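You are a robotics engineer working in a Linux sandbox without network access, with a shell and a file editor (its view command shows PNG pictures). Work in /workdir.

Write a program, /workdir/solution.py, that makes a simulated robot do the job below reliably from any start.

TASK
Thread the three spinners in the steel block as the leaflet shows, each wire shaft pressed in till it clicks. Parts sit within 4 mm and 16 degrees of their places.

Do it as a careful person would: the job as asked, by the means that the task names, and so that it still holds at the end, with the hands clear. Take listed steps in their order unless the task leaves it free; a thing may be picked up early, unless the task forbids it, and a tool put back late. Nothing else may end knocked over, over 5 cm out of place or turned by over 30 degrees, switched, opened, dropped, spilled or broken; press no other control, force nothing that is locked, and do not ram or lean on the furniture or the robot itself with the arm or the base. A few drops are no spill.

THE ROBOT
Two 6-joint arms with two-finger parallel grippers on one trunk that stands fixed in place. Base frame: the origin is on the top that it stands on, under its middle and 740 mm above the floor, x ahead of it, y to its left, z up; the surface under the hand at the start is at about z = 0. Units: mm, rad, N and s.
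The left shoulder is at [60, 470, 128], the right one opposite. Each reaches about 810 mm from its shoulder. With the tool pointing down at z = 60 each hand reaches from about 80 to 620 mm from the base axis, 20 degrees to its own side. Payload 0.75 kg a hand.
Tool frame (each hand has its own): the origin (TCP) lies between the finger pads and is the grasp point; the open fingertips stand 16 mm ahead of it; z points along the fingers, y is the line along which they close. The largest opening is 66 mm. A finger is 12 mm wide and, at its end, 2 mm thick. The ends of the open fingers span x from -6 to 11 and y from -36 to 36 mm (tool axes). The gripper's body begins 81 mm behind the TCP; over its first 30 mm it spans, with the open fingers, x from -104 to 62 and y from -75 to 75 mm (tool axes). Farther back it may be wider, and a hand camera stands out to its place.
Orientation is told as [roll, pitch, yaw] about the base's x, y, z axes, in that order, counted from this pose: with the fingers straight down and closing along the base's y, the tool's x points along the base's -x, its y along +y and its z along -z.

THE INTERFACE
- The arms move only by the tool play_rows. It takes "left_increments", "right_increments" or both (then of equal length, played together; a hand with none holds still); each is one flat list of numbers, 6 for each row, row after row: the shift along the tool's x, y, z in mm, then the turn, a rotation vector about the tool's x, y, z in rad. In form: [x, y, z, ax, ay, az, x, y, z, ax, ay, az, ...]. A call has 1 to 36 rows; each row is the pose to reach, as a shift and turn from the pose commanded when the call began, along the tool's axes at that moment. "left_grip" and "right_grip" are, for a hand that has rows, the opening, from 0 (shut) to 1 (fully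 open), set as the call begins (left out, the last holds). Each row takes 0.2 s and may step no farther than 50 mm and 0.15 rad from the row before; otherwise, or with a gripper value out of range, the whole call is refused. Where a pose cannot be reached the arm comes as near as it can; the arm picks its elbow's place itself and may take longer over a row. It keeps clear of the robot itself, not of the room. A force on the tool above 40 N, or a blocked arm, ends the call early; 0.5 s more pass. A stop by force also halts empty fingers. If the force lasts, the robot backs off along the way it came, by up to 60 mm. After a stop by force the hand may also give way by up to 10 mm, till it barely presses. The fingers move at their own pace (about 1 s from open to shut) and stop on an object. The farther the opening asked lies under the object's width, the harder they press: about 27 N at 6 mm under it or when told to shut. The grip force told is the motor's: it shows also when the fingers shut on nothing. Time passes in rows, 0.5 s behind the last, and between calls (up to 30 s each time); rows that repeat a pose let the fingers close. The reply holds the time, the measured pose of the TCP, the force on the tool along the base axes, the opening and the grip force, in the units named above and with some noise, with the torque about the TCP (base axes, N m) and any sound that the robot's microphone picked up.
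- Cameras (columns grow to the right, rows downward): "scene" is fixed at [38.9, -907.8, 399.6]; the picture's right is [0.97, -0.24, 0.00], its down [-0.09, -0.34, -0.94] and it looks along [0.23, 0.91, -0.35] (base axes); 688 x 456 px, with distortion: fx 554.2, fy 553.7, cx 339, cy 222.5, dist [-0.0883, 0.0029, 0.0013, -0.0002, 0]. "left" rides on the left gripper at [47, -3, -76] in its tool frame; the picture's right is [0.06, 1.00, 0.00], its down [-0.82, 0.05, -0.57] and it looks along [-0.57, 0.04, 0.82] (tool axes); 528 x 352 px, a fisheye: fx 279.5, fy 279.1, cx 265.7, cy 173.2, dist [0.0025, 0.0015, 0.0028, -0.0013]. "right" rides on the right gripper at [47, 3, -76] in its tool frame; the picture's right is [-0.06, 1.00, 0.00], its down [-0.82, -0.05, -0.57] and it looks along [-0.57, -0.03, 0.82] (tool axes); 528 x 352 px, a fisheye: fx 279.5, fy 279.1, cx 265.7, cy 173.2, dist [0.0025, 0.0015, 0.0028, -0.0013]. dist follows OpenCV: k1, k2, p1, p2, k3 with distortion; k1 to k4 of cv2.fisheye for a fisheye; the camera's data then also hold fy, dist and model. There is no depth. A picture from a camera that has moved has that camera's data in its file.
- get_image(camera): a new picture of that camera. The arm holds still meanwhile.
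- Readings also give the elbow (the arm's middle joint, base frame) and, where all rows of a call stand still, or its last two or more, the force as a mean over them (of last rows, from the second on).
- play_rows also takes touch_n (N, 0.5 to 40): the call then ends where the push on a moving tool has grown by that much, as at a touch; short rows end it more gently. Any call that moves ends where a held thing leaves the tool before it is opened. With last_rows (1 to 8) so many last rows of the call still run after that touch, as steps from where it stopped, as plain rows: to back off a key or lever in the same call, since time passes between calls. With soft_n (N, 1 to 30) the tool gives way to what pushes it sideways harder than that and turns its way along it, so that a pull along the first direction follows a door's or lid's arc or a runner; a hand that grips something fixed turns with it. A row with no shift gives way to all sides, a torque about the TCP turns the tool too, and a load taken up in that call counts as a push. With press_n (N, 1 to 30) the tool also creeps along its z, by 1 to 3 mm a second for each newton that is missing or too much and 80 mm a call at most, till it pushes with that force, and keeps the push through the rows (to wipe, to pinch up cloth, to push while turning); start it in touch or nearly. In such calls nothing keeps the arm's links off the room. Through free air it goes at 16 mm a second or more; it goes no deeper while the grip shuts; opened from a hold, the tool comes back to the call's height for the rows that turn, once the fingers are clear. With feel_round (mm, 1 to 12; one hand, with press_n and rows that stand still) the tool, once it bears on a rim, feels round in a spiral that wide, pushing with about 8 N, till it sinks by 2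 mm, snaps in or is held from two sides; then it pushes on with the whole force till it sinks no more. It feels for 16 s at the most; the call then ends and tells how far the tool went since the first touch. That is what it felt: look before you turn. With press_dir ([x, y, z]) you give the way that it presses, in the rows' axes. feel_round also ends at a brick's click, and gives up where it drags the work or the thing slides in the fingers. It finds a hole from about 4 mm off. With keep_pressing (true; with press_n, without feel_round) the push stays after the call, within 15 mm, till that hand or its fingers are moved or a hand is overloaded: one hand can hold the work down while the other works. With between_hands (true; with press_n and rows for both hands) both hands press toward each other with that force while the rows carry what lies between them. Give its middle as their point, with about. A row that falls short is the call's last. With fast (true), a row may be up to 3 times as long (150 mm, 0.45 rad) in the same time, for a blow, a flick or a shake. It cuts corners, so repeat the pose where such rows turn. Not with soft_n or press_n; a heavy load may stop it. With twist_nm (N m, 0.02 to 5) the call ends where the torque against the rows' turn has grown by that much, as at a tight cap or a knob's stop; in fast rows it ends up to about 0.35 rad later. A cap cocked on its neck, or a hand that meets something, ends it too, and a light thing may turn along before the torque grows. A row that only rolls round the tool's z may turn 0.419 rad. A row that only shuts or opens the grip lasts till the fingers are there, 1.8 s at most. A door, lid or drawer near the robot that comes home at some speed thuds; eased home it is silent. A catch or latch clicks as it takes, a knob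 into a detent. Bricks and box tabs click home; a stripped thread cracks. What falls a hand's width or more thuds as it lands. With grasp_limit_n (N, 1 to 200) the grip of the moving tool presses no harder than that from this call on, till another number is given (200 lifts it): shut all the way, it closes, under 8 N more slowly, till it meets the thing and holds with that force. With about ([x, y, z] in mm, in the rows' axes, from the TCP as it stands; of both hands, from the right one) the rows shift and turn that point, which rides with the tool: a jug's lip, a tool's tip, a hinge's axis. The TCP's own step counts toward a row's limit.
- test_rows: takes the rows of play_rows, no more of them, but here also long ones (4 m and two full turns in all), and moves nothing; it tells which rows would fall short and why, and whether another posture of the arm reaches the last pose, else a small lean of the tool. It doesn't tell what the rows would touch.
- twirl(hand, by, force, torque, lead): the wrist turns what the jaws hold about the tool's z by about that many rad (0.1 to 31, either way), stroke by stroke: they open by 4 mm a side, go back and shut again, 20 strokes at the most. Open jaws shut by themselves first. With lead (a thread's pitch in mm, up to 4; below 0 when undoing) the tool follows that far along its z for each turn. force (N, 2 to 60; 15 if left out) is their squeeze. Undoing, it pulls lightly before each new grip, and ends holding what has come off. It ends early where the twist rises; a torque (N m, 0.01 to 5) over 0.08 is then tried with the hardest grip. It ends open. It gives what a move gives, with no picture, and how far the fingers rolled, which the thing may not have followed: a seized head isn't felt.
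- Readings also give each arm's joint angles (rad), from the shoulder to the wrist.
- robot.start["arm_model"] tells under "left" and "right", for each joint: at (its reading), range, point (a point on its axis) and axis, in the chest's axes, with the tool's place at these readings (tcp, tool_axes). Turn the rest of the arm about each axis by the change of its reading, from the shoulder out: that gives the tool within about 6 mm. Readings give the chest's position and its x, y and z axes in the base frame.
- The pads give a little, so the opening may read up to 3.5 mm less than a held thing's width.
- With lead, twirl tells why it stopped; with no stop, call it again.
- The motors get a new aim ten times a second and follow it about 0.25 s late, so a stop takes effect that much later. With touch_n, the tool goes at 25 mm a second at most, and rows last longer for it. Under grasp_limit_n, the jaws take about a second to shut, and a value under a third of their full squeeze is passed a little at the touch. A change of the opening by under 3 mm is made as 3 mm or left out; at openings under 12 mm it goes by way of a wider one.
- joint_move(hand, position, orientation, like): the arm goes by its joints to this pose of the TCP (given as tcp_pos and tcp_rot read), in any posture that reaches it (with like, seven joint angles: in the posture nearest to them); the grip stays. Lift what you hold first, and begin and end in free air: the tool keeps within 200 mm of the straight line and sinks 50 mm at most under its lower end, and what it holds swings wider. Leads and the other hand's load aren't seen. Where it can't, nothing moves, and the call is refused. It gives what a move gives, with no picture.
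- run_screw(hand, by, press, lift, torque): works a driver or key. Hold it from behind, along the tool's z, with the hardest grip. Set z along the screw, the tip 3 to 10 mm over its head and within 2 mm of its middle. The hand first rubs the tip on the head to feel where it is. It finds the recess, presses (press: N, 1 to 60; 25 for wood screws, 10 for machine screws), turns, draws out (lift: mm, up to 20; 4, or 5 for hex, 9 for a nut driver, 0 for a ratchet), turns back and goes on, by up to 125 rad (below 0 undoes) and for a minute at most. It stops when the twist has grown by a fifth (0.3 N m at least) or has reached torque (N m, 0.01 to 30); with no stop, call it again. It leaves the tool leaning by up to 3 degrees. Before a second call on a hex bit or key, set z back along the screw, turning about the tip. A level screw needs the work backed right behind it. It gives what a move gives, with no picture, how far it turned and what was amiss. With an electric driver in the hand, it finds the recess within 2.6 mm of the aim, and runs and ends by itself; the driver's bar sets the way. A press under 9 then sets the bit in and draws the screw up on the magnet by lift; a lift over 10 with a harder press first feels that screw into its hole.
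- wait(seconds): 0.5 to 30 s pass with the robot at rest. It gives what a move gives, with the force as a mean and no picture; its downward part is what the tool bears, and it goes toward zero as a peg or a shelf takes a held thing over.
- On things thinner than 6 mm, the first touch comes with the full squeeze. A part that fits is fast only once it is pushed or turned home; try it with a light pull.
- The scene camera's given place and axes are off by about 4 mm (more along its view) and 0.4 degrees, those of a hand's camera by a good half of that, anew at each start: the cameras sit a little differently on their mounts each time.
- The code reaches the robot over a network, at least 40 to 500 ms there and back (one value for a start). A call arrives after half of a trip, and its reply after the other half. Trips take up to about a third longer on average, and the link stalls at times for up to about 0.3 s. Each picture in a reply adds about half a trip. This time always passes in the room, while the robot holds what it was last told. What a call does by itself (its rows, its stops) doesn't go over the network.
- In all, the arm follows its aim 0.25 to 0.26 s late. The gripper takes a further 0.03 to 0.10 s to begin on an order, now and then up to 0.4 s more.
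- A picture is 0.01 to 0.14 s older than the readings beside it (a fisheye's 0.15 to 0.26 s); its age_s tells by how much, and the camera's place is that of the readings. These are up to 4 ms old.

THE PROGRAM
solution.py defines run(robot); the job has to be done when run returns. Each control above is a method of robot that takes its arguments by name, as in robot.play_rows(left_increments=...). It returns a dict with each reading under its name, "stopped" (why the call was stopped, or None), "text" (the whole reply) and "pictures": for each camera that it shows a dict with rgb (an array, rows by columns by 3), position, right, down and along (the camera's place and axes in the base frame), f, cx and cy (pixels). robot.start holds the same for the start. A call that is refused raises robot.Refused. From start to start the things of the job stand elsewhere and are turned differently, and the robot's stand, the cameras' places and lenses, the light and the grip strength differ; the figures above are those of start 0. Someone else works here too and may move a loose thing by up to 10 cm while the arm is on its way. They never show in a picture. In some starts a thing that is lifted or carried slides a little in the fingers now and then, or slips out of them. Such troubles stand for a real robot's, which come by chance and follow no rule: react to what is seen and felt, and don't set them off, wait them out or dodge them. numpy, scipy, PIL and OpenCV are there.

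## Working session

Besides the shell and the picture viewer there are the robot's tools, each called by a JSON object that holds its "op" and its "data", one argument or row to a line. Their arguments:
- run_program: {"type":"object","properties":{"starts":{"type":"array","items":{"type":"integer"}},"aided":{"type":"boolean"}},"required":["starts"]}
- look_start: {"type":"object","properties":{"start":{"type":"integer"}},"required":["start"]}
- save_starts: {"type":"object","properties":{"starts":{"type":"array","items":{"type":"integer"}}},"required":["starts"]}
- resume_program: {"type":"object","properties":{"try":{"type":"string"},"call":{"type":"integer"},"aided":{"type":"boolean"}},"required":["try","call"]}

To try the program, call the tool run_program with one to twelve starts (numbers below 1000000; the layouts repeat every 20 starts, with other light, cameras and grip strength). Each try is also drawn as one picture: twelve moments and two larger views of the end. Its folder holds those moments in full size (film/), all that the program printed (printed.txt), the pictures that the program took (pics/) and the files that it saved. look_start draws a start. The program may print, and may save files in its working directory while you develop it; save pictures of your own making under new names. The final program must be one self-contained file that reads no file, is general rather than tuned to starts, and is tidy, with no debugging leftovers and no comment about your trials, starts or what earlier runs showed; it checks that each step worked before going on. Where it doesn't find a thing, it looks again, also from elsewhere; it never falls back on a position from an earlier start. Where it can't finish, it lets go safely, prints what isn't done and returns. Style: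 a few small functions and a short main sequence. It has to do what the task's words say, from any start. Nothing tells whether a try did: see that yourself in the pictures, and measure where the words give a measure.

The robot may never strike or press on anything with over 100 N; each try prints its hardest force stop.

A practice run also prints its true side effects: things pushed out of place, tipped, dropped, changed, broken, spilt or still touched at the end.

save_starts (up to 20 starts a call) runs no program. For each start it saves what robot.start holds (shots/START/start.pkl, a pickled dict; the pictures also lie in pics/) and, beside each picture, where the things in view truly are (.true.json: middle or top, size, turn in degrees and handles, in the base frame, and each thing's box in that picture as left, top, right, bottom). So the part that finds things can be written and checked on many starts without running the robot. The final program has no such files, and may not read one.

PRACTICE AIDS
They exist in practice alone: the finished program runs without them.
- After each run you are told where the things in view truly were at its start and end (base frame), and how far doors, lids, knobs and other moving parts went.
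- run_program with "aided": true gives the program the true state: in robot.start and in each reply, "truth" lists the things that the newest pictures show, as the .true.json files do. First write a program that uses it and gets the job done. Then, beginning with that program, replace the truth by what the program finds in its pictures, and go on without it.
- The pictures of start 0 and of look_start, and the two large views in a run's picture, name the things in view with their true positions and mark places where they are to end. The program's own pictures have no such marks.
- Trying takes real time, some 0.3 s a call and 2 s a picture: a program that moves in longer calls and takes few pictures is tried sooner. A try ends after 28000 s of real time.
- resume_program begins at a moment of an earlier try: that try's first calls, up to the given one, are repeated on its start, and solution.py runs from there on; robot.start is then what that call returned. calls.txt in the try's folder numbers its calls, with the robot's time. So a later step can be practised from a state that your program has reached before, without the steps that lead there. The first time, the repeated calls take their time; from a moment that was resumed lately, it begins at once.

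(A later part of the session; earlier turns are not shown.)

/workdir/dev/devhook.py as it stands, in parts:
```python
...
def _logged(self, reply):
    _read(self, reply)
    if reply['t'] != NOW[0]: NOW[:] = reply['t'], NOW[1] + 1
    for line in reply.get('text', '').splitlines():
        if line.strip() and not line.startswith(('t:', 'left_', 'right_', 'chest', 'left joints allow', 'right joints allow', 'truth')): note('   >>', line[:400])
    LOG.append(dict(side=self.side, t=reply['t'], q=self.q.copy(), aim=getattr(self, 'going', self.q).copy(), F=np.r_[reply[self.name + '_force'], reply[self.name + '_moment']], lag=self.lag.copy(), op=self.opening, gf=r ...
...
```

{"op": "run_program", "data": {
  "starts": [193,189,191,188,192,199,185,197,198,186],
  "aided": true
}}

```text
start 193: the program ran to its end; ended at 2431 s after 1195 calls; force stops 0; side effects: none; picture: runs/047_start193/film.png
truly, at the start (base frame, mm): steel threading block middle [340.0, 44.0, 11.0], turned -23.0 degrees; spinner skirt middle [358.0, 306.0, 41.0], turned -81.0 degrees; brass bullet weight middle [268.0, 319.0, 25.0], turned 30.0 degrees; spinner bead middle [219.0, -272.0, 26.0], turned -78.0 degrees; spinner bead middle [199.0, -182.0, 26.0], turned -78.0 degrees; spinner blade middle [299.0, -235.0, 17.0], turned -134.0 degrees; spinner bead middle [255.0, -193.0, 26.0], turned -78.0 degrees; spinner skirt middle [385.0, 98.0, 12.0], turned 56.0 degrees; brass bullet weight middle [311.0, 271.0, 25.0], turned -5.0 degrees; spinner bead middle [264.0, -238.0, 26.0], turned -78.0 degrees; spinner blade middle [419.0, -164.0, 5.0], turned 109.0 degrees; spinner bead middle [189.0, -137.0, 26.0], turned -78.0 degrees; spinner skirt middle [322.0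, 398.0, 36.0], turned -79.0 degrees; brass bullet weight middle [393.0, 349.0, 25.0], turned 165.0 degrees; spinner bead middle [245.0, -148.0, 26.0], turned -78.0 degrees; spinner blade middle [307.0, -82.0, 15.0], turned -48.0 degrees
truly, at the end (base frame, mm): steel threading block middle [340.0, 44.0, 11.0], turned -23.0 degrees; spinner skirt middle [253.0, 81.0, 53.0], turned -48.0 degrees; brass bullet weight middle [427.0, 7.0, 90.0], turned -111.0 degrees; spinner bead middle [253.0, 81.0, 109.0], turned -122.0 degrees; spinner bead middle [253.0, 82.0, 121.0], turned 164.0 degrees; spinner blade middle [261.0, 74.0, 116.0], turned -131.0 degrees; spinner bead middle [253.0, 81.0, 145.0], turned 79.0 degrees; spinner skirt middle [340.0, 44.0, 53.0], turned 108.0 degrees; brass bullet weight middle [341.0, 44.0, 90.0], turned -114.0 degrees; spinner bead middle [340.0, 45.0, 109.0], turned 66.0 degrees; spinner blade middle [436.0, -1.0, 104.0], turned -134.0 degrees; spinner bead middle [341.0, 44.0, 133.0], turned -79.0 degrees; spinner skirt middle [428.0, 7.0, 53.0], turned 143.0 degrees; brass bullet weight middle [253.0, 81.0, 90.0], turned 115.0 degrees; spinner bead middle [428.0, 7.0, 109.0], turned -8.0 degrees; spinner blade middle [348.0, 36.0, 104.0], turned -134.0 degrees
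Trouble: the brass weight is not where it was
The three spinners are threaded.

start 189: the program ran to its end; ended at 2572 s after 1181 calls; force stops 0; side effects: none; picture: runs/047_start189/film.png
truly, at the start (base frame, mm): steel threading block middle [331.0, -10.0, 11.0], turned 166.0 degrees; spinner skirt middle [266.0, 299.0, 36.0], turned -100.0 degrees; brass bullet weight middle [303.0, 200.0, 25.0], turned 59.0 degrees; spinner bead middle [232.0, -376.0, 26.0], turned -96.0 degrees; spinner bead middle [241.0, -284.0, 26.0], turned -96.0 degrees; spinner blade middle [340.0, -329.0, 17.0], turned 2.0 degrees; spinner bead middle [290.0, -312.0, 26.0], turned -96.0 degrees; spinner skirt middle [350.0, 166.0, 41.0], turned -83.0 degrees; brass bullet weight middle [342.0, 354.0, 7.0], turned 177.0 degrees; spinner bead middle [286.0, -358.0, 26.0], turned -96.0 degrees; spinner blade middle [430.0, -370.0, 9.0], turned 58.0 degrees; spinner bead middle [246.0, -238.0, 26.0], turned -96.0 degrees; spinner skirt middle [378.0, 410.0, 12.0], turned -26.0 degrees; brass bullet weight middle [354.0, 287.0, 25.0], turned 12.0 degrees; spinner bead middle [295.0, -267.0, 26.0], turned -96.0 degrees; spinner blade middle [281.0, -387.0, 17.0], turned 143.0 degrees
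truly, at the end (base frame, mm): steel threading block middle [331.0, -10.0, 11.0], turned 166.0 degrees; spinner skirt middle [423.0, -34.0, 53.0], turned -133.0 degrees; brass bullet weight middle [423.0, -33.0, 90.0], turned -34.0 degrees; spinner bead middle [423.0, -34.0, 109.0], turned 161.0 degrees; spinner bead middle [424.0, -33.0, 121.0], turned -125.0 degrees; spinner blade middle [414.0, -27.0, 116.0], turned 55.0 degrees; spinner bead middle [331.0, -10.0, 133.0], turned -91.0 degrees; spinner skirt middle [331.0, -10.0, 53.0], turned -41.0 degrees; brass bullet weight middle [239.0, 13.0, 90.0], turned 17.0 degrees; spinner bead middle [332.0, -10.0, 109.0], turned 24.0 degrees; spinner blade middle [322.0, -4.0, 104.0], turned 58.0 degrees; spinner bead middle [423.0, -34.0, 145.0], turned -121.0 degrees; spinner skirt middle [239.0, 13.0, 53.0], turned -85.0 degrees; brass bullet weight middle [331.0, -10.0, 90.0], turned 89.0 degrees; spinner bead middle [238.0, 13.0, 109.0], turned -69.0 degrees; spinner blade middle [230.0, 19.0, 104.0], turned 56.0 degrees
Trouble: the purple skirt is not where it was
The three spinners are threaded.

start 191: the program ran to its end; ended at 3005 s after 1208 calls; force stops 0; side effects: none; picture: runs/047_start191/film.png
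truly, at the start (base frame, mm): steel threading block middle [259.0, -56.0, 11.0], turned -155.0 degrees; spinner skirt middle [135.0, 120.0, 12.0], turned 119.0 degrees; brass bullet weight middle [283.0, 147.0, 13.0], turned 64.0 degrees; spinner bead middle [254.0, -336.0, 26.0], turned -91.0 degrees; spinner bead middle [255.0, -244.0, 26.0], turned -91.0 degrees; spinner blade middle [360.0, -348.0, 17.0], turned 11.0 degrees; spinner bead middle [307.0, -267.0, 26.0], turned -91.0 degrees; spinner skirt middle [346.0, 202.0, 36.0], turned 14.0 degrees; brass bullet weight middle [243.0, 211.0, 25.0], turned -18.0 degrees; spinner bead middle [306.0, -313.0, 26.0], turned -91.0 degrees; spinner blade middle [246.0, -403.0, 5.0], turned -4.0 degrees; spinner bead middle [256.0, -198.0, 26.0], turned -91.0 degrees; spinner skirt middle [406.0, 435.0, 12.0], turned -178.0 degrees; brass bullet weight middle [249.0, 285.0, 25.0], turned -57.0 degrees; spinner bead middle [308.0, -221.0, 26.0], turned -91.0 degrees; spinner blade middle [348.0, -212.0, 17.0], turned 170.0 degrees
truly, at the end (base frame, mm): steel threading block middle [259.0, -56.0, 11.0], turned -155.0 degrees; spinner skirt middle [345.0, -16.0, 53.0], turned 167.0 degrees; brass bullet weight middle [259.0, -57.0, 90.0], turned -102.0 degrees; spinner bead middle [173.0, -97.0, 133.0], turned 114.0 degrees; spinner bead middle [345.0, -17.0, 121.0], turned -166.0 degrees; spinner blade middle [334.0, -17.0, 116.0], turned 95.0 degrees; spinner bead middle [345.0, -16.0, 145.0], turned -59.0 degrees; spinner skirt middle [259.0, -56.0, 53.0], turned 104.0 degrees; brass bullet weight middle [345.0, -17.0, 90.0], turned -160.0 degrees; spinner bead middle [259.0, -57.0, 109.0], turned -119.0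 degrees; spinner blade middle [162.0, -99.0, 104.0], turned 102.0 degrees; spinner bead middle [259.0, -57.0, 133.0], turned 65.0 degrees; spinner skirt middle [173.0, -96.0, 53.0], turned 11.0 degrees; brass bullet weight middle [172.0, -96.0, 90.0], turned 173.0 degrees; spinner bead middle [172.0, -96.0, 109.0], turned 94.0 degrees; spinner blade middle [248.0, -56.0, 104.0], turned 89.0 degrees
Trouble: the fingers missed the gold blade
Trouble: the gold blade has not come to its seat
The three spinners are threaded.

start 188: the program ran to its end; ended at 2336 s after 1161 calls; force stops 0; side effects: none; picture: runs/047_start188/film.png
truly, at the start (base frame, mm): steel threading block middle [317.0, 50.0, 11.0], turned 13.0 degrees; spinner skirt middle [205.0, 333.0, 36.0], turned 21.0 degrees; brass bullet weight middle [225.0, 208.0, 25.0], turned 143.0 degrees; spinner bead middle [186.0, -357.0, 26.0], turned -67.0 degrees; spinner bead middle [150.0, -273.0, 26.0], turned -67.0 degrees; spinner blade middle [175.0, -112.0, 5.0], turned -133.0 degrees; spinner bead middle [207.0, -274.0, 26.0], turned -67.0 degrees; spinner skirt middle [276.0, 160.0, 36.0], turned -80.0 degrees; brass bullet weight middle [347.0, 198.0, 25.0], turned 102.0 degrees; spinner bead middle [225.0, -316.0, 26.0], turned -67.0 degrees; spinner blade middle [403.0, -327.0, 8.0], turned -34.0 degrees; spinner bead middle [133.0, -230.0, 26.0], turned -67.0 degrees; spinner skirt middle [288.0, 332.0, 36.0], turned -12.0 degrees; brass bullet weight middle [376.0, 131.0, 7.0], turned 6.0 degrees; spinner bead middle [190.0, -231.0, 26.0], turned -67.0 degrees; spinner blade middle [241.0, -131.0, 9.0], turned -136.0 degrees
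truly, at the end (base frame, mm): steel threading block middle [317.0, 50.0, 11.0], turned 13.0 degrees; spinner skirt middle [224.0, 29.0, 53.0], turned 115.0 degrees; brass bullet weight middle [409.0, 71.0, 90.0], turned 161.0 degrees; spinner bead middle [410.0, 70.0, 133.0], turned 68.0 degrees; spinner bead middle [223.0, 29.0, 121.0], turned -7.0 degrees; spinner blade middle [235.0, 28.0, 116.0], turned -95.0 degrees; spinner bead middle [317.0, 50.0, 133.0], turned -76.0 degrees; spinner skirt middle [316.0, 50.0, 53.0], turned 160.0 degrees; brass bullet weight middle [317.0, 50.0, 90.0], turned 137.0 degrees; spinner bead middle [317.0, 50.0, 109.0], turned -5.0 degrees; spinner blade middle [327.0, 48.0, 104.0], turned -99.0 degrees; spinner bead middle [224.0, 29.0, 145.0], turned -80.0 degrees; spinner skirt middle [409.0, 71.0, 53.0], turned -19.0 degrees; brass bullet weight middle [224.0, 29.0, 90.0], turned 57.0 degrees; spinner bead middle [409.0, 71.0, 109.0], turned 17.0 degrees; spinner blade middle [420.0, 70.0, 104.0], turned -95.0 degrees
The three spinners are threaded.

start 192: the program ran to its end; ended at 2743 s after 1296 calls; force stops 3, the hardest at 40 N; side effects: none; picture: runs/047_start192/film.png
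truly, at the start (base frame, mm): steel threading block middle [281.0, 22.0, 11.0], turned 123.0 degrees; spinner skirt middle [222.0, 285.0, 36.0], turned -79.0 degrees; brass bullet weight middle [178.0, 394.0, 25.0], turned 123.0 degrees; spinner bead middle [220.0, -295.0, 26.0], turned -91.0 degrees; spinner bead middle [221.0, -203.0, 26.0], turned -91.0 degrees; spinner blade middle [410.0, -198.0, 6.0], turned -171.0 degrees; spinner bead middle [273.0, -227.0, 26.0], turned -91.0 degrees; spinner skirt middle [282.0, 263.0, 36.0], turned 156.0 degrees; brass bullet weight middle [334.0, 205.0, 25.0], turned 151.0 degrees; spinner bead middle [272.0, -273.0, 26.0], turned -91.0 degrees; spinner blade middle [339.0, -369.0, 5.0], turned 4.0 degrees; spinner bead middle [222.0, -157.0, 26.0], turned -91.0 degrees; spinner skirt middle [225.0, 375.0, 36.0], turned -24.0 degrees; brass bullet weight middle [386.0, 356.0, 7.0], turned -91.0 degrees; spinner bead middle [274.0, -181.0, 26.0], turned -91.0 degrees; spinner blade middle [261.0, -329.0, 9.0], turned -55.0 degrees
truly, at the end (base frame, mm): steel threading block middle [281.0, 21.0, 11.0], turned 122.0 degrees; spinner skirt middle [221.0, 286.0, 36.0], turned -79.0 degrees; brass bullet weight middle [177.0, 395.0, 25.0], turned 123.0 degrees; spinner bead middle [220.0, -295.0, 26.0], turned -91.0 degrees; spinner bead middle [221.0, -203.0, 26.0], turned -91.0 degrees; spinner blade middle [410.0, -198.0, 6.0], turned -171.0 degrees; spinner bead middle [273.0, -227.0, 26.0], turned -91.0 degrees; spinner skirt middle [282.0, 264.0, 36.0], turned 156.0 degrees; brass bullet weight middle [333.0, 207.0, 25.0], turned 151.0 degrees; spinner bead middle [272.0, -273.0, 26.0], turned -91.0 degrees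; spinner blade middle [339.0, -369.0, 5.0], turned 4.0 degrees; spinner bead middle [222.0, -157.0, 26.0], turned -91.0 degrees; spinner skirt middle [224.0, 376.0, 36.0], turned -24.0 degrees; brass bullet weight middle [387.0, 356.0, 7.0], turned -92.0 degrees; spinner bead middle [274.0, -181.0, 26.0], turned -91.0 degrees; spinner blade middle [261.0, -329.0, 9.0], turned -55.0 degrees
Trouble: stopped in row 3 (left hand): the force on the tool passed its limit at 40 N (the readings are from after the stop); the commanded pose is now the measured one
Trouble: stopped in row 6 (left hand): the force on the tool passed its limit at 40 N (the readings are from after the stop); the commanded pose is now the measured one
Trouble: the fingers missed the steel wire
Trouble: the steel wire is not where it was
Trouble: the steel wire is not where it was
Trouble: the steel wire is not where it was
Trouble: the steel wire is not where it was
Trouble: the steel wire is not where it was
Trouble: the steel wire is not where it was
Trouble: the steel wire is not where it was
Trouble: the steel wire is not where it was
Trouble: the steel wire is not where it was
Trouble: the steel wire is not where it was
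Not finished: given up after 7 attempts.
Missing at the purple label: purple skirt, brass weight, white bead, purple bead, silver blade, red bead
Missing at the green label: green skirt, brass weight, yellow bead, gold blade, red bead
Missing at the orange label: steel wire, orange skirt, brass weight, black bead, gold blade, white bead

start 199: the program ran to its end; ended at 2044 s after 938 calls; force stops 0; side effects: none; picture: runs/047_start199/film.png
truly, at the start (base frame, mm): steel threading block middle [258.0, 12.0, 11.0], turned -43.0 degrees; spinner skirt middle [287.0, 217.0, 36.0], turned -13.0 degrees; brass bullet weight middle [305.0, 356.0, 13.0], turned 137.0 degrees; spinner bead middle [216.0, -338.0, 26.0], turned -91.0 degrees; spinner bead middle [218.0, -246.0, 26.0], turned -91.0 degrees; spinner blade middle [300.0, -345.0, 17.0], turned -47.0 degrees; spinner bead middle [269.0, -270.0, 26.0], turned -91.0 degrees; spinner skirt middle [252.0, 331.0, 36.0], turned 167.0 degrees; brass bullet weight middle [229.0, 285.0, 25.0], turned -153.0 degrees; spinner bead middle [269.0, -316.0, 26.0], turned -91.0 degrees; spinner blade middle [234.0, -406.0, 5.0], turned -18.0 degrees; spinner bead middle [219.0, -200.0, 26.0], turned -91.0 degrees; spinner skirt middle [352.0, 302.0, 36.0], turned -14.0 degrees; brass bullet weight middle [306.0, 268.0, 25.0], turned 99.0 degrees; spinner bead middle [270.0, -224.0, 26.0], turned -91.0 degrees; spinner blade middle [338.0, -151.0, 9.0], turned 179.0 degrees
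truly, at the end (base frame, mm): steel threading block middle [258.0, 12.0, 11.0], turned -43.0 degrees; spinner skirt middle [188.0, 76.0, 53.0], turned -24.0 degrees; brass bullet weight middle [188.0, 76.0, 90.0], turned 50.0 degrees; spinner bead middle [328.0, -53.0, 133.0], turned 91.0 degrees; spinner bead middle [188.0, 76.0, 121.0], turned -150.0 degrees; spinner blade middle [193.0, 66.0, 116.0], turned -154.0 degrees; spinner bead middle [189.0, 76.0, 145.0], turned 93.0 degrees; spinner skirt middle [258.0, 12.0, 53.0], turned -55.0 degrees; brass bullet weight middle [329.0, -52.0, 90.0], turned 67.0 degrees; spinner bead middle [258.0, 12.0, 109.0], turned -159.0 degrees; spinner blade middle [333.0, -63.0, 104.0], turned -155.0 degrees; spinner bead middle [258.0, 11.0, 133.0], turned -156.0 degrees; spinner skirt middle [328.0, -52.0, 53.0], turned 17.0 degrees; brass bullet weight middle [259.0, 12.0, 90.0], turned 51.0 degrees; spinner bead middle [329.0, -52.0, 109.0], turned -7.0 degrees; spinner blade middle [263.0, 2.0, 104.0], turned -154.0 degrees
The three spinners are threaded.

start 185: the program ran to its end; ended at 2452 s after 1114 calls; force stops 0; side effects: none; picture: runs/047_start185/film.png
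truly, at the start (base frame, mm): steel threading block middle [241.0, 111.0, 11.0], turned 164.0 degrees; spinner skirt middle [353.0, 376.0, 36.0], turned -98.0 degrees; brass bullet weight middle [421.0, 274.0, 13.0], turned 79.0 degrees; spinner bead middle [214.0, -334.0, 26.0], turned -64.0 degrees; spinner bead middle [173.0, -251.0, 26.0], turned -64.0 degrees; spinner blade middle [347.0, -162.0, 9.0], turned 129.0 degrees; spinner bead middle [230.0, -249.0, 26.0], turned -64.0 degrees; spinner skirt middle [205.0, 265.0, 36.0], turned 89.0 degrees; brass bullet weight middle [349.0, 309.0, 25.0], turned -165.0 degrees; spinner bead middle [250.0, -290.0, 26.0], turned -64.0 degrees; spinner blade middle [304.0, -317.0, 12.0], turned -131.0 degrees; spinner bead middle [153.0, -210.0, 26.0], turned -64.0 degrees; spinner skirt middle [265.0, 475.0, 12.0], turned -19.0 degrees; brass bullet weight middle [423.0, 387.0, 13.0], turned -109.0 degrees; spinner bead middle [210.0, -207.0, 26.0], turned -64.0 degrees; spinner blade middle [247.0, -172.0, 17.0], turned -118.0 degrees
truly, at the end (base frame, mm): steel threading block middle [241.0, 111.0, 11.0], turned 164.0 degrees; spinner skirt middle [333.0, 84.0, 53.0], turned -113.0 degrees; brass bullet weight middle [242.0, 111.0, 90.0], turned -100.0 degrees; spinner bead middle [150.0, 138.0, 133.0], turned 118.0 degrees; spinner bead middle [332.0, 84.0, 121.0], turned -34.0 degrees; spinner blade middle [324.0, 91.0, 116.0], turned 53.0 degrees; spinner bead middle [333.0, 85.0, 145.0], turned -59.0 degrees; spinner skirt middle [241.0, 111.0, 53.0], turned 108.0 degrees; spinner blade middle [141.0, 144.0, 104.0], turned 56.0 degrees; spinner bead middle [241.0, 111.0, 133.0], turned -42.0 degrees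; spinner skirt middle [150.0, 138.0, 53.0], turned 16.0 degrees; brass bullet weight middle [332.0, 84.0, 90.0], turned 81.0 degrees; spinner blade middle [232.0, 117.0, 104.0], turned 59.0 degrees; spinner bead middle [332.0, 84.0, 109.0], turned -143.0 degrees; wire shaft middle [150.0, 138.0, 87.0], turned 93.0 degrees; wire shaft middle [241.0, 111.0, 87.0], turned 65.0 degrees
Trouble: no green skirt in sight
The three spinners are threaded.

start 197: the program ran to its end; ended at 2909 s after 1397 calls; force stops 0; side effects: none; picture: runs/047_start197/film.png
truly, at the start (base frame, mm): steel threading block middle [344.0, -17.0, 11.0], turned 14.0 degrees; spinner skirt middle [265.0, 412.0, 12.0], turned 12.0 degrees; brass bullet weight middle [264.0, 209.0, 25.0], turned -110.0 degrees; spinner bead middle [222.0, -325.0, 26.0], turned -85.0 degrees; spinner bead middle [213.0, -233.0, 26.0], turned -85.0 degrees; spinner blade middle [139.0, -165.0, 5.0], turned -33.0 degrees; spinner bead middle [267.0, -251.0, 26.0], turned -85.0 degrees; spinner skirt middle [354.0, 225.0, 36.0], turned -149.0 degrees; brass bullet weight middle [268.0, 146.0, 25.0], turned 27.0 degrees; spinner bead middle [271.0, -297.0, 26.0], turned -85.0 degrees; spinner blade middle [444.0, -301.0, 8.0], turned -42.0 degrees; spinner bead middle [209.0, -188.0, 26.0], turned -85.0 degrees; spinner skirt middle [352.0, 311.0, 36.0], turned -105.0 degrees; brass bullet weight middle [280.0, 292.0, 25.0], turned 127.0 degrees; spinner bead middle [263.0, -206.0, 26.0], turned -85.0 degrees; spinner blade middle [302.0, -167.0, 17.0], turned -43.0 degrees
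truly, at the end (base frame, mm): steel threading block middle [344.0, -17.0, 11.0], turned 14.0 degrees; spinner skirt middle [252.0, -40.0, 53.0], turned 171.0 degrees; brass bullet weight middle [344.0, -17.0, 90.0], turned 100.0 degrees; spinner bead middle [436.0, 6.0, 133.0], turned 59.0 degrees; spinner bead middle [251.0, -40.0, 121.0], turned -22.0 degrees; spinner blade middle [262.0, -42.0, 116.0], turned -97.0 degrees; spinner bead middle [252.0, -40.0, 145.0], turned -86.0 degrees; spinner skirt middle [344.0, -17.0, 53.0], turned -58.0 degrees; brass bullet weight middle [435.0, 6.0, 90.0], turned -132.0 degrees; spinner bead middle [344.0, -17.0, 109.0], turned 168.0 degrees; spinner blade middle [447.0, 5.0, 104.0], turned -98.0 degrees; spinner bead middle [344.0, -17.0, 133.0], turned -77.0 degrees; spinner skirt middle [436.0, 6.0, 53.0], turned -60.0 degrees; brass bullet weight middle [251.0, -40.0, 90.0], turned 93.0 degrees; spinner bead middle [435.0, 6.0, 109.0], turned -53.0 degrees; spinner blade middle [355.0, -18.0, 104.0], turned -95.0 degrees
Trouble: the orange skirt is not where it was
Trouble: no way to bring the gold blade down as it is held
The three spinners are threaded.

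start 198: the program ran to its end; ended at 2793 s after 1222 calls; force stops 0; side effects: none; picture: runs/047_start198/film.png
truly, at the start (base frame, mm): steel threading block middle [365.0, -14.0, 11.0], turned -115.0 degrees; spinner skirt middle [332.0, 307.0, 36.0], turned -66.0 degrees; brass bullet weight middle [219.0, 193.0, 25.0], turned -171.0 degrees; spinner bead middle [256.0, -342.0, 26.0], turned -96.0 degrees; spinner bead middle [266.0, -250.0, 26.0], turned -96.0 degrees; spinner blade middle [460.0, -438.0, 8.0], turned 120.0 degrees; spinner bead middle [315.0, -279.0, 26.0], turned -96.0 degrees; spinner skirt middle [248.0, 281.0, 36.0], turned -14.0 degrees; brass bullet weight middle [256.0, 165.0, 7.0], turned -11.0 degrees; spinner bead middle [311.0, -324.0, 26.0], turned -96.0 degrees; spinner blade middle [327.0, -375.0, 12.0], turned -166.0 degrees; spinner bead middle [271.0, -204.0, 26.0], turned -96.0 degrees; spinner skirt middle [341.0, 165.0, 36.0], turned -26.0 degrees; brass bullet weight middle [391.0, 157.0, 25.0], turned -158.0 degrees; spinner bead middle [320.0, -233.0, 26.0], turned -96.0 degrees; spinner blade middle [345.0, -184.0, 12.0], turned 24.0 degrees
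truly, at the end (base frame, mm): steel threading block middle [365.0, -14.0, 11.0], turned -115.0 degrees; spinner skirt middle [405.0, 72.0, 53.0], turned 157.0 degrees; brass bullet weight middle [324.0, -100.0, 90.0], turned 78.0 degrees; spinner bead middle [324.0, -100.0, 133.0], turned 173.0 degrees; spinner bead middle [406.0, 72.0, 121.0], turned -55.0 degrees; spinner blade middle [397.0, 64.0, 116.0], turned 132.0 degrees; spinner bead middle [365.0, -14.0, 133.0], turned -118.0 degrees; spinner skirt middle [365.0, -14.0, 53.0], turned 33.0 degrees; spinner bead middle [365.0, -14.0, 109.0], turned -106.0 degrees; spinner blade middle [317.0, -108.0, 104.0], turned 136.0 degrees; spinner bead middle [405.0, 72.0, 145.0], turned -72.0 degrees; spinner skirt middle [325.0, -100.0, 53.0], turned 44.0 degrees; brass bullet weight middle [364.0, -14.0, 90.0], turned -100.0 degrees; spinner bead middle [325.0, -101.0, 109.0], turned 1.0 degrees; spinner blade middle [357.0, -22.0, 104.0], turned 134.0 degrees; wire shaft middle [325.0, -100.0, 87.0], turned -61.0 degrees
Trouble: the purple skirt is not where it was
The three spinners are threaded.

start 186: the program ran to its end; ended at 2060 s after 1026 calls; force stops 0; side effects: none; picture: runs/047_start186/film.png
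truly, at the start (base frame, mm): steel threading block middle [250.0, -11.0, 11.0], turned 176.0 degrees; spinner skirt middle [310.0, 305.0, 41.0], turned -90.0 degrees; brass bullet weight middle [310.0, 219.0, 25.0], turned -109.0 degrees; spinner bead middle [153.0, -301.0, 26.0], turned -87.0 degrees; spinner bead middle [149.0, -209.0, 26.0], turned -87.0 degrees; spinner blade middle [282.0, -259.0, 17.0], turned -134.0 degrees; spinner bead middle [202.0, -230.0, 26.0], turned -87.0 degrees; spinner skirt middle [228.0, 478.0, 12.0], turned -42.0 degrees; brass bullet weight middle [446.0, 320.0, 7.0], turned -86.0 degrees; spinner bead middle [204.0, -275.0, 26.0], turned -87.0 degrees; spinner blade middle [259.0, -142.0, 17.0], turned -82.0 degrees; spinner bead middle [147.0, -163.0, 26.0], turned -87.0 degrees; spinner skirt middle [215.0, 239.0, 36.0], turned -10.0 degrees; brass bullet weight middle [400.0, 197.0, 13.0], turned -175.0 degrees; spinner bead middle [200.0, -184.0, 26.0], turned -87.0 degrees; spinner blade middle [203.0, -319.0, 17.0], turned -72.0 degrees
truly, at the end (base frame, mm): steel threading block middle [250.0, -10.0, 11.0], turned 176.0 degrees; spinner skirt middle [345.0, -17.0, 53.0], turned -40.0 degrees; brass bullet weight middle [344.0, -16.0, 90.0], turned 144.0 degrees; spinner bead middle [344.0, -16.0, 109.0], turned 67.0 degrees; spinner bead middle [344.0, -16.0, 121.0], turned -113.0 degrees; spinner blade middle [335.0, -12.0, 116.0], turned 67.0 degrees; spinner bead middle [344.0, -17.0, 145.0], turned -55.0 degrees; spinner skirt middle [250.0, -10.0, 53.0], turned -130.0 degrees; brass bullet weight middle [250.0, -10.0, 90.0], turned 92.0 degrees; spinner bead middle [250.0, -10.0, 109.0], turned 66.0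 degrees; spinner blade middle [240.0, -6.0, 104.0], turned 64.0 degrees; spinner bead middle [250.0, -10.0, 133.0], turned 112.0 degrees; spinner skirt middle [155.0, -4.0, 53.0], turned 171.0 degrees; brass bullet weight middle [155.0, -4.0, 90.0], turned 176.0 degrees; spinner bead middle [156.0, -4.0, 109.0], turned -17.0 degrees; spinner blade middle [146.0, 2.0, 104.0], turned 59.0 degrees
The three spinners are threaded.
```

```bash
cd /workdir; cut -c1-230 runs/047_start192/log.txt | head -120
```

```text
    0    >> head pan, tilt: [-0.061, 1.161]
    0    >> head pan, tilt: [-0.061, 1.161]
    1    >> head pan, tilt: [-0.061, 1.161]
    2    >> head pan, tilt: [-0.061, 1.161]
    5    >> head pan, tilt: [-0.061, 1.161]
    8    >> head pan, tilt: [-0.061, 1.161]
   12    >> head pan, tilt: [-0.061, 1.161]
   16    >> head pan, tilt: [-0.061, 1.161]
   19    >> head pan, tilt: [-0.061, 1.161]
   23    >> head pan, tilt: [-0.061, 1.161]
   26    >> head pan, tilt: [-0.061, 1.161]
   29    >> head pan, tilt: [-0.061, 1.161]
   32    >> head pan, tilt: [-0.061, 1.161]
   36    >> head pan, tilt: [-0.061, 1.161]
   40    >> head pan, tilt: [-0.061, 1.161]
   43    >> head pan, tilt: [-0.061, 1.161]
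   49    >> head pan, tilt: [-0.061, 1.161]
   54    >> head pan, tilt: [-0.061, 1.161]
   57    >> head pan, tilt: [-0.061, 1.161]
   61    >> head pan, tilt: [-0.061, 1.161]
   63    >> head pan, tilt: [-0.061, 1.161]
   67    >> head pan, tilt: [-0.061, 1.161]
   70    >> head pan, tilt: [-0.061, 1.161]
   74    >> head pan, tilt: [-0.061, 1.161]
   78    >> head pan, tilt: [-0.061, 1.161]
   80    >> head pan, tilt: [-0.061, 1.161]
   84    >> head pan, tilt: [-0.061, 1.161]
   87    >> head pan, tilt: [-0.061, 1.161]
   91    >> head pan, tilt: [-0.061, 1.161]
   94    >> head pan, tilt: [-0.061, 1.161]
   98    >> head pan, tilt: [-0.061, 1.161]
  103    >> head pan, tilt: [-0.061, 1.161]
  107    >> head pan, tilt: [-0.061, 1.161]
  110    >> head pan, tilt: [-0.061, 1.161]
  114    >> head pan, tilt: [-0.061, 1.161]
  117    >> head pan, tilt: [-0.061, 1.161]
  117 ready: misfit 0.23 465 19
  117 ===== purple steel wire cpu 27 calls 62
  117  plan left steel wire at [339.4 358.0  33.2] tilt 0 cost 1.9 w8 op20 lean 45 slant 45 pad [ 8.0 16.0]
  144    >> head pan, tilt: [-0.061, 1.161]
  150    >> head pan, tilt: [-0.061, 1.161]
  153    >> head pan, tilt: [-0.061, 1.161]
  153   sharpen steel wire score 0.33 match 0.64 moved [ 0.7 -0.4  0.9] turned 0.5 tilt 0.1 low 31.1 #0
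  153   replanned left steel wire at [340.0 357.6  34.1] tilt 0 cost 2.0 w8 op20 lean 45 slant 45 pad [ 8.0 16.0]
  155    >> head pan, tilt: [-0.061, 1.161]
  157    >> head pan, tilt: [-0.061, 1.161]
  159    >> head pan, tilt: [-0.061, 1.161]
  161    >> head pan, tilt: [-0.061, 1.161]
  162    >> head pan, tilt: [-0.061, 1.161]
  164    >> head pan, tilt: [-0.061, 1.161]
  165    >> head pan, tilt: [-0.061, 1.161]
  167    >> head pan, tilt: [-0.061, 1.161]
  167   shut 6.2 off [-0.7  0.0  0.1] [-0.1 -0.1  0.3]
  167   in hand y -0.1 #1
  169    >> head pan, tilt: [-0.061, 1.161]
  169    lift 5.0 [ 0.4 -0.1 -1.3]
  171    >> head pan, tilt: [-0.061, 1.161]
  171    lift 10.0 [ 0.5  0.0 -0.5]
  173    >> head pan, tilt: [-0.061, 1.161]
  173    lift 15.0 [ 0.6 -0.3 -0.9]
  176    >> head pan, tilt: [-0.061, 1.161]
  176   along [49.2 30.1 31.7 26.8]
  177    >> head pan, tilt: [-0.061, 1.161]
  177    loose score 0.32 match 0.57 moved [ 0.5  0.4 -1.5] turned [-0.4 23.1 -0.1] TAKEN
  177   held score 0.32 match 0.57 moved [ 0.5  0.4 -1.5] turned [-0.4 23.1 -0.1] y 0.39 lean 68 op 6.2 #2
  177   descent cost 1.9 heading 60 above 1
  184    >> head pan, tilt: [-0.061, 1.161]
  190    >> head pan, tilt: [-0.061, 1.161]
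  192    >> head pan, tilt: [-0.061, 1.161]
  192    loose score 0.26 match 0.52 moved [ 1.0 -0.2  0.4] turned [ 0.7 -8.4 -1.2] 
  192   held score 0.25 match 0.45 moved [ 0.2 -0.3 -0.0] turned [ 0.6  0.0 -4.3] y 0.12 lean 68 op 6.2 #3
  192   target match 0.00 moved [0.0 0.0 0.0] spread [3.0 3.0 0.7] #4
  196    >> head pan, tilt: [-0.061, 1.161]
  198    >> head pan, tilt: [-0.061, 1.161]
  198    loose score 0.29 match 0.60 moved [ 1.4 -0.2  0.4] turned [-0.2 35.2 -0.0] 
  198   held score 0.25 match 0.43 moved [ 0.1 -0.2 -0.0] turned [ 0.5  0.0 -4.4] y 0.15 lean 68 op 6.2 #5
  198   target match 0.56 moved [-1.2  0.4  0.5] spread [0.3 0.4 0.3] #6
  198   descent cost 1.9 heading -36 above 1
  207    >> head pan, tilt: [-0.061, 1.161]
  208    >> head pan, tilt: [-0.061, 1.161]
  210    >> head pan, tilt: [-0.061, 1.161]
  212    >> head pan, tilt: [-0.061, 1.161]
  213    >> head pan, tilt: [-0.061, 1.161]
  215    >> head pan, tilt: [-0.061, 1.161]
  216    >> head pan, tilt: [-0.061, 1.161]
  218    >> head pan, tilt: [-0.061, 1.161]
  218   hover [ 0.6 -0.4  4.3]
  220    >> head pan, tilt: [-0.061, 1.161]
  220    depth 2 [ 0.6 -0.0  0.1]
  222    >> head pan, tilt: [-0.061, 1.161]
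  222    depth 5.5 [ 1.7 -0.2  2.9]
  225    >> head pan, tilt: [-0.061, 1.161]
  225    depth 9.5 [ 1.7 -0.1  6.9]
  227    >> head pan, tilt: [-0.061, 1.161]
  227    loose score 0.22 match 0.41 moved [ 0.7 -0.2 -0.1] turned [-1.2 -0.6 -0.1] 
  227   held score 0.22 match 0.39 moved [ 0.1 -0.2 -0.1] turned [-0.9 -0.0 -0.6] y 0.15 lean 68 op 6.2 #7
  229    >> head pan, tilt: [-0.061, 1.161]
  231    >> head pan, tilt: [-0.061, 1.161]
  232    >> head pan, tilt: [-0.061, 1.161]
  232   hover [-0.1 -0.1  2.3]
  234    >> head pan, tilt: [-0.061, 1.161]
  234    depth 2 [ 0.0 -0.3 -0.1]
  236    >> head pan, tilt: [-0.061, 1.161]
  236    depth 5.5 [-0.1 -0.1  2.9]
  239    >> head pan, tilt: [-0.061, 1.161]
  239    depth 9.5 [ 1.4 -0.3  6.2]
  241    >> head pan, tilt: [-0.061, 1.161]
  241    loose score 0.23 match 0.43 moved [0.5 0.0 0.1] turned [-2.0 16.3  3.2] 
  241   held score 0.22 match 0.39 moved [ 0.1 -0.1 -0.0] turned [-0.6 -0.0 -0.2] y 0.29 lean 68 op 6.2 #8
  243    >> head pan, tilt: [-0.061, 1.161]
  245    >> head pan, tilt: [-0.061, 1.161]
  246    >> head pan, tilt: [-0.061, 1.161]
  246   hover [-0.1 -0.4  1.7]
  248    >> head pan, tilt: [-0.061, 1.161]
  248    depth 2 [-0.2  0.4 -0.3]
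  250    >> head pan, tilt: [-0.061, 1.161]
  250    depth 5.5 [-0.1  0.5  3.1]
  252    >> head pan, tilt: [-0.061, 1.161]
  252    depth 9.5 [ 0.7 -0.1  7.0]
  255    >> head pan, tilt: [-0.061, 1.161]
```

View /workdir/runs/047_start192/film.png

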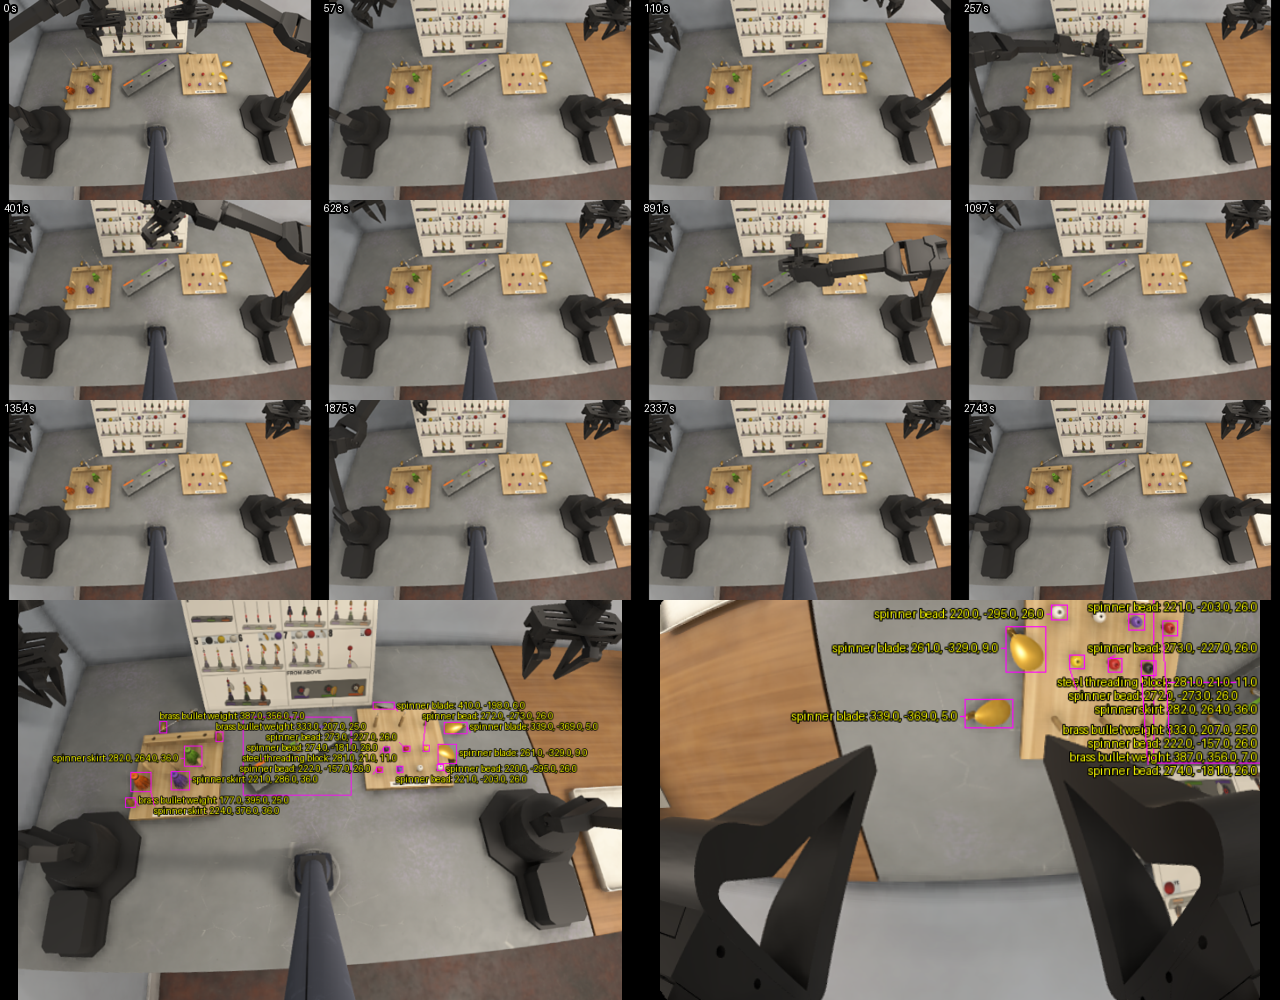

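```bash
cd /workdir; sed -i "s/'chest', /'chest', 'head pan', /" dev/devhook.py; for f in runs/047_*/log.txt; do sed -i '/head pan/d' $f; done; grep -v 'depth\|hover\|lift' runs/047_start192/log.txt | cut -c1-210 | sed -n '18,150p'
```

```text
  198   descent cost 1.9 heading -36 above 1
  227    loose score 0.22 match 0.41 moved [ 0.7 -0.2 -0.1] turned [-1.2 -0.6 -0.1] 
  227   held score 0.22 match 0.39 moved [ 0.1 -0.2 -0.1] turned [-0.9 -0.0 -0.6] y 0.15 lean 68 op 6.2 #7
  241    loose score 0.23 match 0.43 moved [0.5 0.0 0.1] turned [-2.0 16.3  3.2] 
  241   held score 0.22 match 0.39 moved [ 0.1 -0.1 -0.0] turned [-0.6 -0.0 -0.2] y 0.29 lean 68 op 6.2 #8
  255    loose score 0.23 match 0.42 moved [ 0.7 -0.2  0.0] turned [-1.4 -2.1 -1.5] 
  255   held score 0.22 match 0.39 moved [ 0.1 -0.2 -0.0] turned [-0.9 -0.0 -0.3] y 0.18 lean 68 op 6.6 #9
  257   descent cost 1.9 heading 60 above 1
  269    loose score 0.25 match 0.57 moved [ 0.1 -0.1  1.1] turned [  0.4 -26.7   1.0] 
  269   held score 0.24 match 0.44 moved [ 0.1 -0.2 -0.1] turned [-0.1 -0.0 -3.8] y 0.23 lean 68 op 6.6 #10
  269   target match 0.00 moved [0.0 0.0 0.0] spread [3.0 3.0 0.7] #11
  275    loose score 0.25 match 0.54 moved [ 0.8 -0.2  0.6] turned [ 0.0 33.7 -0.3] 
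  275   held score 0.24 match 0.42 moved [ 0.1 -0.2 -0.1] turned [-0.0 -0.0 -1.2] y 0.21 lean 68 op 6.6 #12
  275   target match 0.60 moved [ 0.2  0.6 -0.3] spread [0.4 0.4 0.3] #13
  275   descent cost 1.9 heading 60 above 1
  294    loose score 0.22 match 0.48 moved [-0.1 -0.2  1.2] turned [  0.3 -26.6   0.5] 
  294   held score 0.23 match 0.40 moved [ 0.1 -0.2  0.1] turned [-0.2 -0.0 -0.9] y 0.14 lean 68 op 6.6 #14
  309   seated [-0.1 -0.2  5.3] 6.6
  310    push 4 [ 0.0  0.2 -0.0] [-0.2 -0.0  0.1] F [-2.8 -1.6 13.7] raw 14 False
  312    push 7 [-0.0  0.2  0.1] [-0.3  0.1  0.2] F [-2.9  9.4 18.5] raw 21 False
  313    push 10 [0.1 0.5 0.2] [-0.6  0.4  0.4] F [-0.1  6.7 21.4] raw 22 False
  314    push 13 [ 0.2  0.5 -0.7] [-0.8  1.0  0.5] F [ 1.8  0.1 23.8] raw 24 False
  315    push 16 [ 0.0  0.6 -0.9] [-0.8  1.2  0.6] F [ 2.2  2.9 28.6] raw 29 False
  316    push 19 [-0.0  0.6 -1.0] [-0.6  1.2  0.5] F [ 4.1  5.5 32.1] raw 33 False
  318    push 22 [-2.3  0.2 -5.1] [-0.6  1.8  0.5] F [ 5.5  1.4 33.9] raw 34 False
  319    >> stops so far: 1, the hardest at 40 N
  319    >> stopped in row 3 (left hand): the force on the tool passed its limit at 40 N (the readings are from after the stop); the commanded pose is now the measured one
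  320    >> stops so far: 1, the hardest at 40 N
  323    >> stops so far: 1, the hardest at 40 N
  323 !!!!! stopped in row 3 (left hand): the force on the tool passed its limit at 40 N (the readings are from after the stop); the commanded pose is now the measured one ['attempt', 'put_on', 'bear_down', 'se
  324    >> stops so far: 1, the hardest at 40 N
  329    >> stops so far: 1, the hardest at 40 N
  330    >> stops so far: 1, the hardest at 40 N
  335    >> stops so far: 1, the hardest at 40 N
  336    >> stops so far: 1, the hardest at 40 N
  337    >> stops so far: 1, the hardest at 40 N
  339    >> stops so far: 1, the hardest at 40 N
  340    >> stops so far: 1, the hardest at 40 N
  342    >> stops so far: 1, the hardest at 40 N
  346    >> stops so far: 1, the hardest at 40 N
  349    >> stops so far: 1, the hardest at 40 N
  352    >> stops so far: 1, the hardest at 40 N
  357    >> stops so far: 1, the hardest at 40 N
  360    >> stops so far: 1, the hardest at 40 N
  362    >> stops so far: 1, the hardest at 40 N
  366    >> stops so far: 1, the hardest at 40 N
  370    >> stops so far: 1, the hardest at 40 N
  374    >> stops so far: 1, the hardest at 40 N
  379    >> stops so far: 1, the hardest at 40 N
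  384    >> stops so far: 1, the hardest at 40 N
  388    >> stops so far: 1, the hardest at 40 N
  390    >> stops so far: 1, the hardest at 40 N
  395    >> stops so far: 1, the hardest at 40 N
  397    >> stops so far: 1, the hardest at 40 N
  401    >> stops so far: 1, the hardest at 40 N
  404    >> stops so far: 1, the hardest at 40 N
  407    >> stops so far: 1, the hardest at 40 N
  412    >> stops so far: 1, the hardest at 40 N
  415    >> stops so far: 1, the hardest at 40 N
  418    >> stops so far: 1, the hardest at 40 N
  421    >> stops so far: 1, the hardest at 40 N
  425    >> stops so far: 1, the hardest at 40 N
  430    >> stops so far: 1, the hardest at 40 N
  434    >> stops so far: 1, the hardest at 40 N
  439    >> stops so far: 1, the hardest at 40 N
  443    >> stops so far: 1, the hardest at 40 N
  446    >> stops so far: 1, the hardest at 40 N
  451    >> stops so far: 1, the hardest at 40 N
  453    >> stops so far: 1, the hardest at 40 N
  474    >> stops so far: 1, the hardest at 40 N
  477    >> stops so far: 1, the hardest at 40 N
  477   on station score 0.02 match 0.19 off [-5.1  0.5  5.8] tilt 5.4 heading -101.3 #15
  480    >> stops so far: 1, the hardest at 40 N
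  483    >> stops so far: 1, the hardest at 40 N
  483   on station score 0.02 match 0.22 off [-4.8 -0.2  6.5] tilt 4.3 heading -101.2 #16
  487    >> stops so far: 1, the hardest at 40 N
  487  plan left steel wire at [339.7 234.1  32.2] tilt 0 cost 1.9 w8 op20 lean 45 slant 45 pad [ 8.0 16.0]
  489    >> stops so far: 1, the hardest at 40 N
  494    >> stops so far: 1, the hardest at 40 N
  496    >> stops so far: 1, the hardest at 40 N
  496   sharpen steel wire score 0.29 match 0.50 moved [-0.3  0.7  1.2] turned 0.4 tilt 0.3 low 30.4 #17
  496   replanned left steel wire at [339.4 234.7  33.4] tilt 0 cost 2.0 w8 op20 lean 45 slant 45 pad [ 8.0 16.0]
  499    >> stops so far: 1, the hardest at 40 N
  501    >> stops so far: 1, the hardest at 40 N
  502    >> stops so far: 1, the hardest at 40 N
  504    >> stops so far: 1, the hardest at 40 N
  506    >> stops so far: 1, the hardest at 40 N
  507    >> stops so far: 1, the hardest at 40 N
  507   shut 6.6 off [ 0.1 -0.7  0.6] [ 0.2 -0.1 -0.1]
  507   in hand y 0.7 #18
  509    >> stops so far: 1, the hardest at 40 N
  512    >> stops so far: 1, the hardest at 40 N
  514    >> stops so far: 1, the hardest at 40 N
  516    >> stops so far: 1, the hardest at 40 N
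  516   along [58.3 13.8  4.4 -0.9]
  518    >> stops so far: 1, the hardest at 40 N
  518    loose score 0.25 match 0.53 moved [-0.2  0.6  0.5] turned [ 0.7  3.8 -1.4] 
  518   held score 0.24 match 0.53 moved [-0.0  0.6  0.5] turned [ 0.7 -0.0 -0.1] y 0.56 lean 45 op 6.6 #19
  518   descent cost 1.7 heading 78 above 1
  523    >> stops so far: 1, the hardest at 40 N
  528    >> stops so far: 1, the hardest at 40 N
  530    >> stops so far: 1, the hardest at 40 N
  530    loose score 0.33 match 0.57 moved [ 0.8  0.6 -1.4] turned [ 0.3 21.1 -0.7] 
  530   held score 0.26 match 0.58 moved [-0.0  0.5  0.5] turned [ 0.5 -0.0 -0.8] y 0.51 lean 45 op 6.6 #20
  530   target match 0.64 moved [ 0.5 -0.1 -0.2] spread [0.3 0.3 0.3] #21
  530   descent cost 1.7 heading 78 above 1
  533    >> stops so far: 2, the hardest at 40 N
  533    >> stopped in row 8 (left hand): the force on the tool passed its limit at 40 N (the readings are from after the stop); the commanded pose is now the measured one
  534    >> stops so far: 2, the hardest at 40 N
  536    >> stops so far: 2, the hardest at 40 N
  538    >> stops so far: 2, the hardest at 40 N
  541    >> stops so far: 2, the hardest at 40 N
  542    >> stops so far: 3, the hardest at 40 N
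  542    >> stopped in row 6 (left hand): the force on the tool passed its limit at 40 N (the readings are from after the stop); the commanded pose is now the measured one
  542 !!!!! stopped in row 6 (left hand): the force on the tool passed its limit at 40 N (the readings are from after the stop); the commanded pose is now the measured one ['attempt', 'put_on', 'search', 'enter
  548    >> stops so far: 3, the hardest at 40 N
  548    >> stops so far: 3, the hardest at 40 N
  548   lay down [425.8 287.5   7.8] tilt 44
  555    >> stops so far: 3, the hardest at 40 N
  560    >> stops so far: 3, the hardest at 40 N
  562    >> stops so far: 3, the hardest at 40 N
  563    >> stops so far: 3, the hardest at 40 N
  565    >> stops so far: 3, the hardest at 40 N
  567    >> stops so far: 3, the hardest at 40 N
  568    >> stops so far: 3, the hardest at 40 N
  571    >> stops so far: 3, the hardest at 40 N
  577    >> stops so far: 3, the hardest at 40 N
  578    >> stops so far: 3, the hardest at 40 N
  579    >> stops so far: 3, the hardest at 40 N
  581    >> stops so far: 3, the hardest at 40 N
  583    >> stops so far: 3, the hardest at 40 N
  585    >> stops so far: 3, the hardest at 40 N
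  588    >> stops so far: 3, the hardest at 40 N
```

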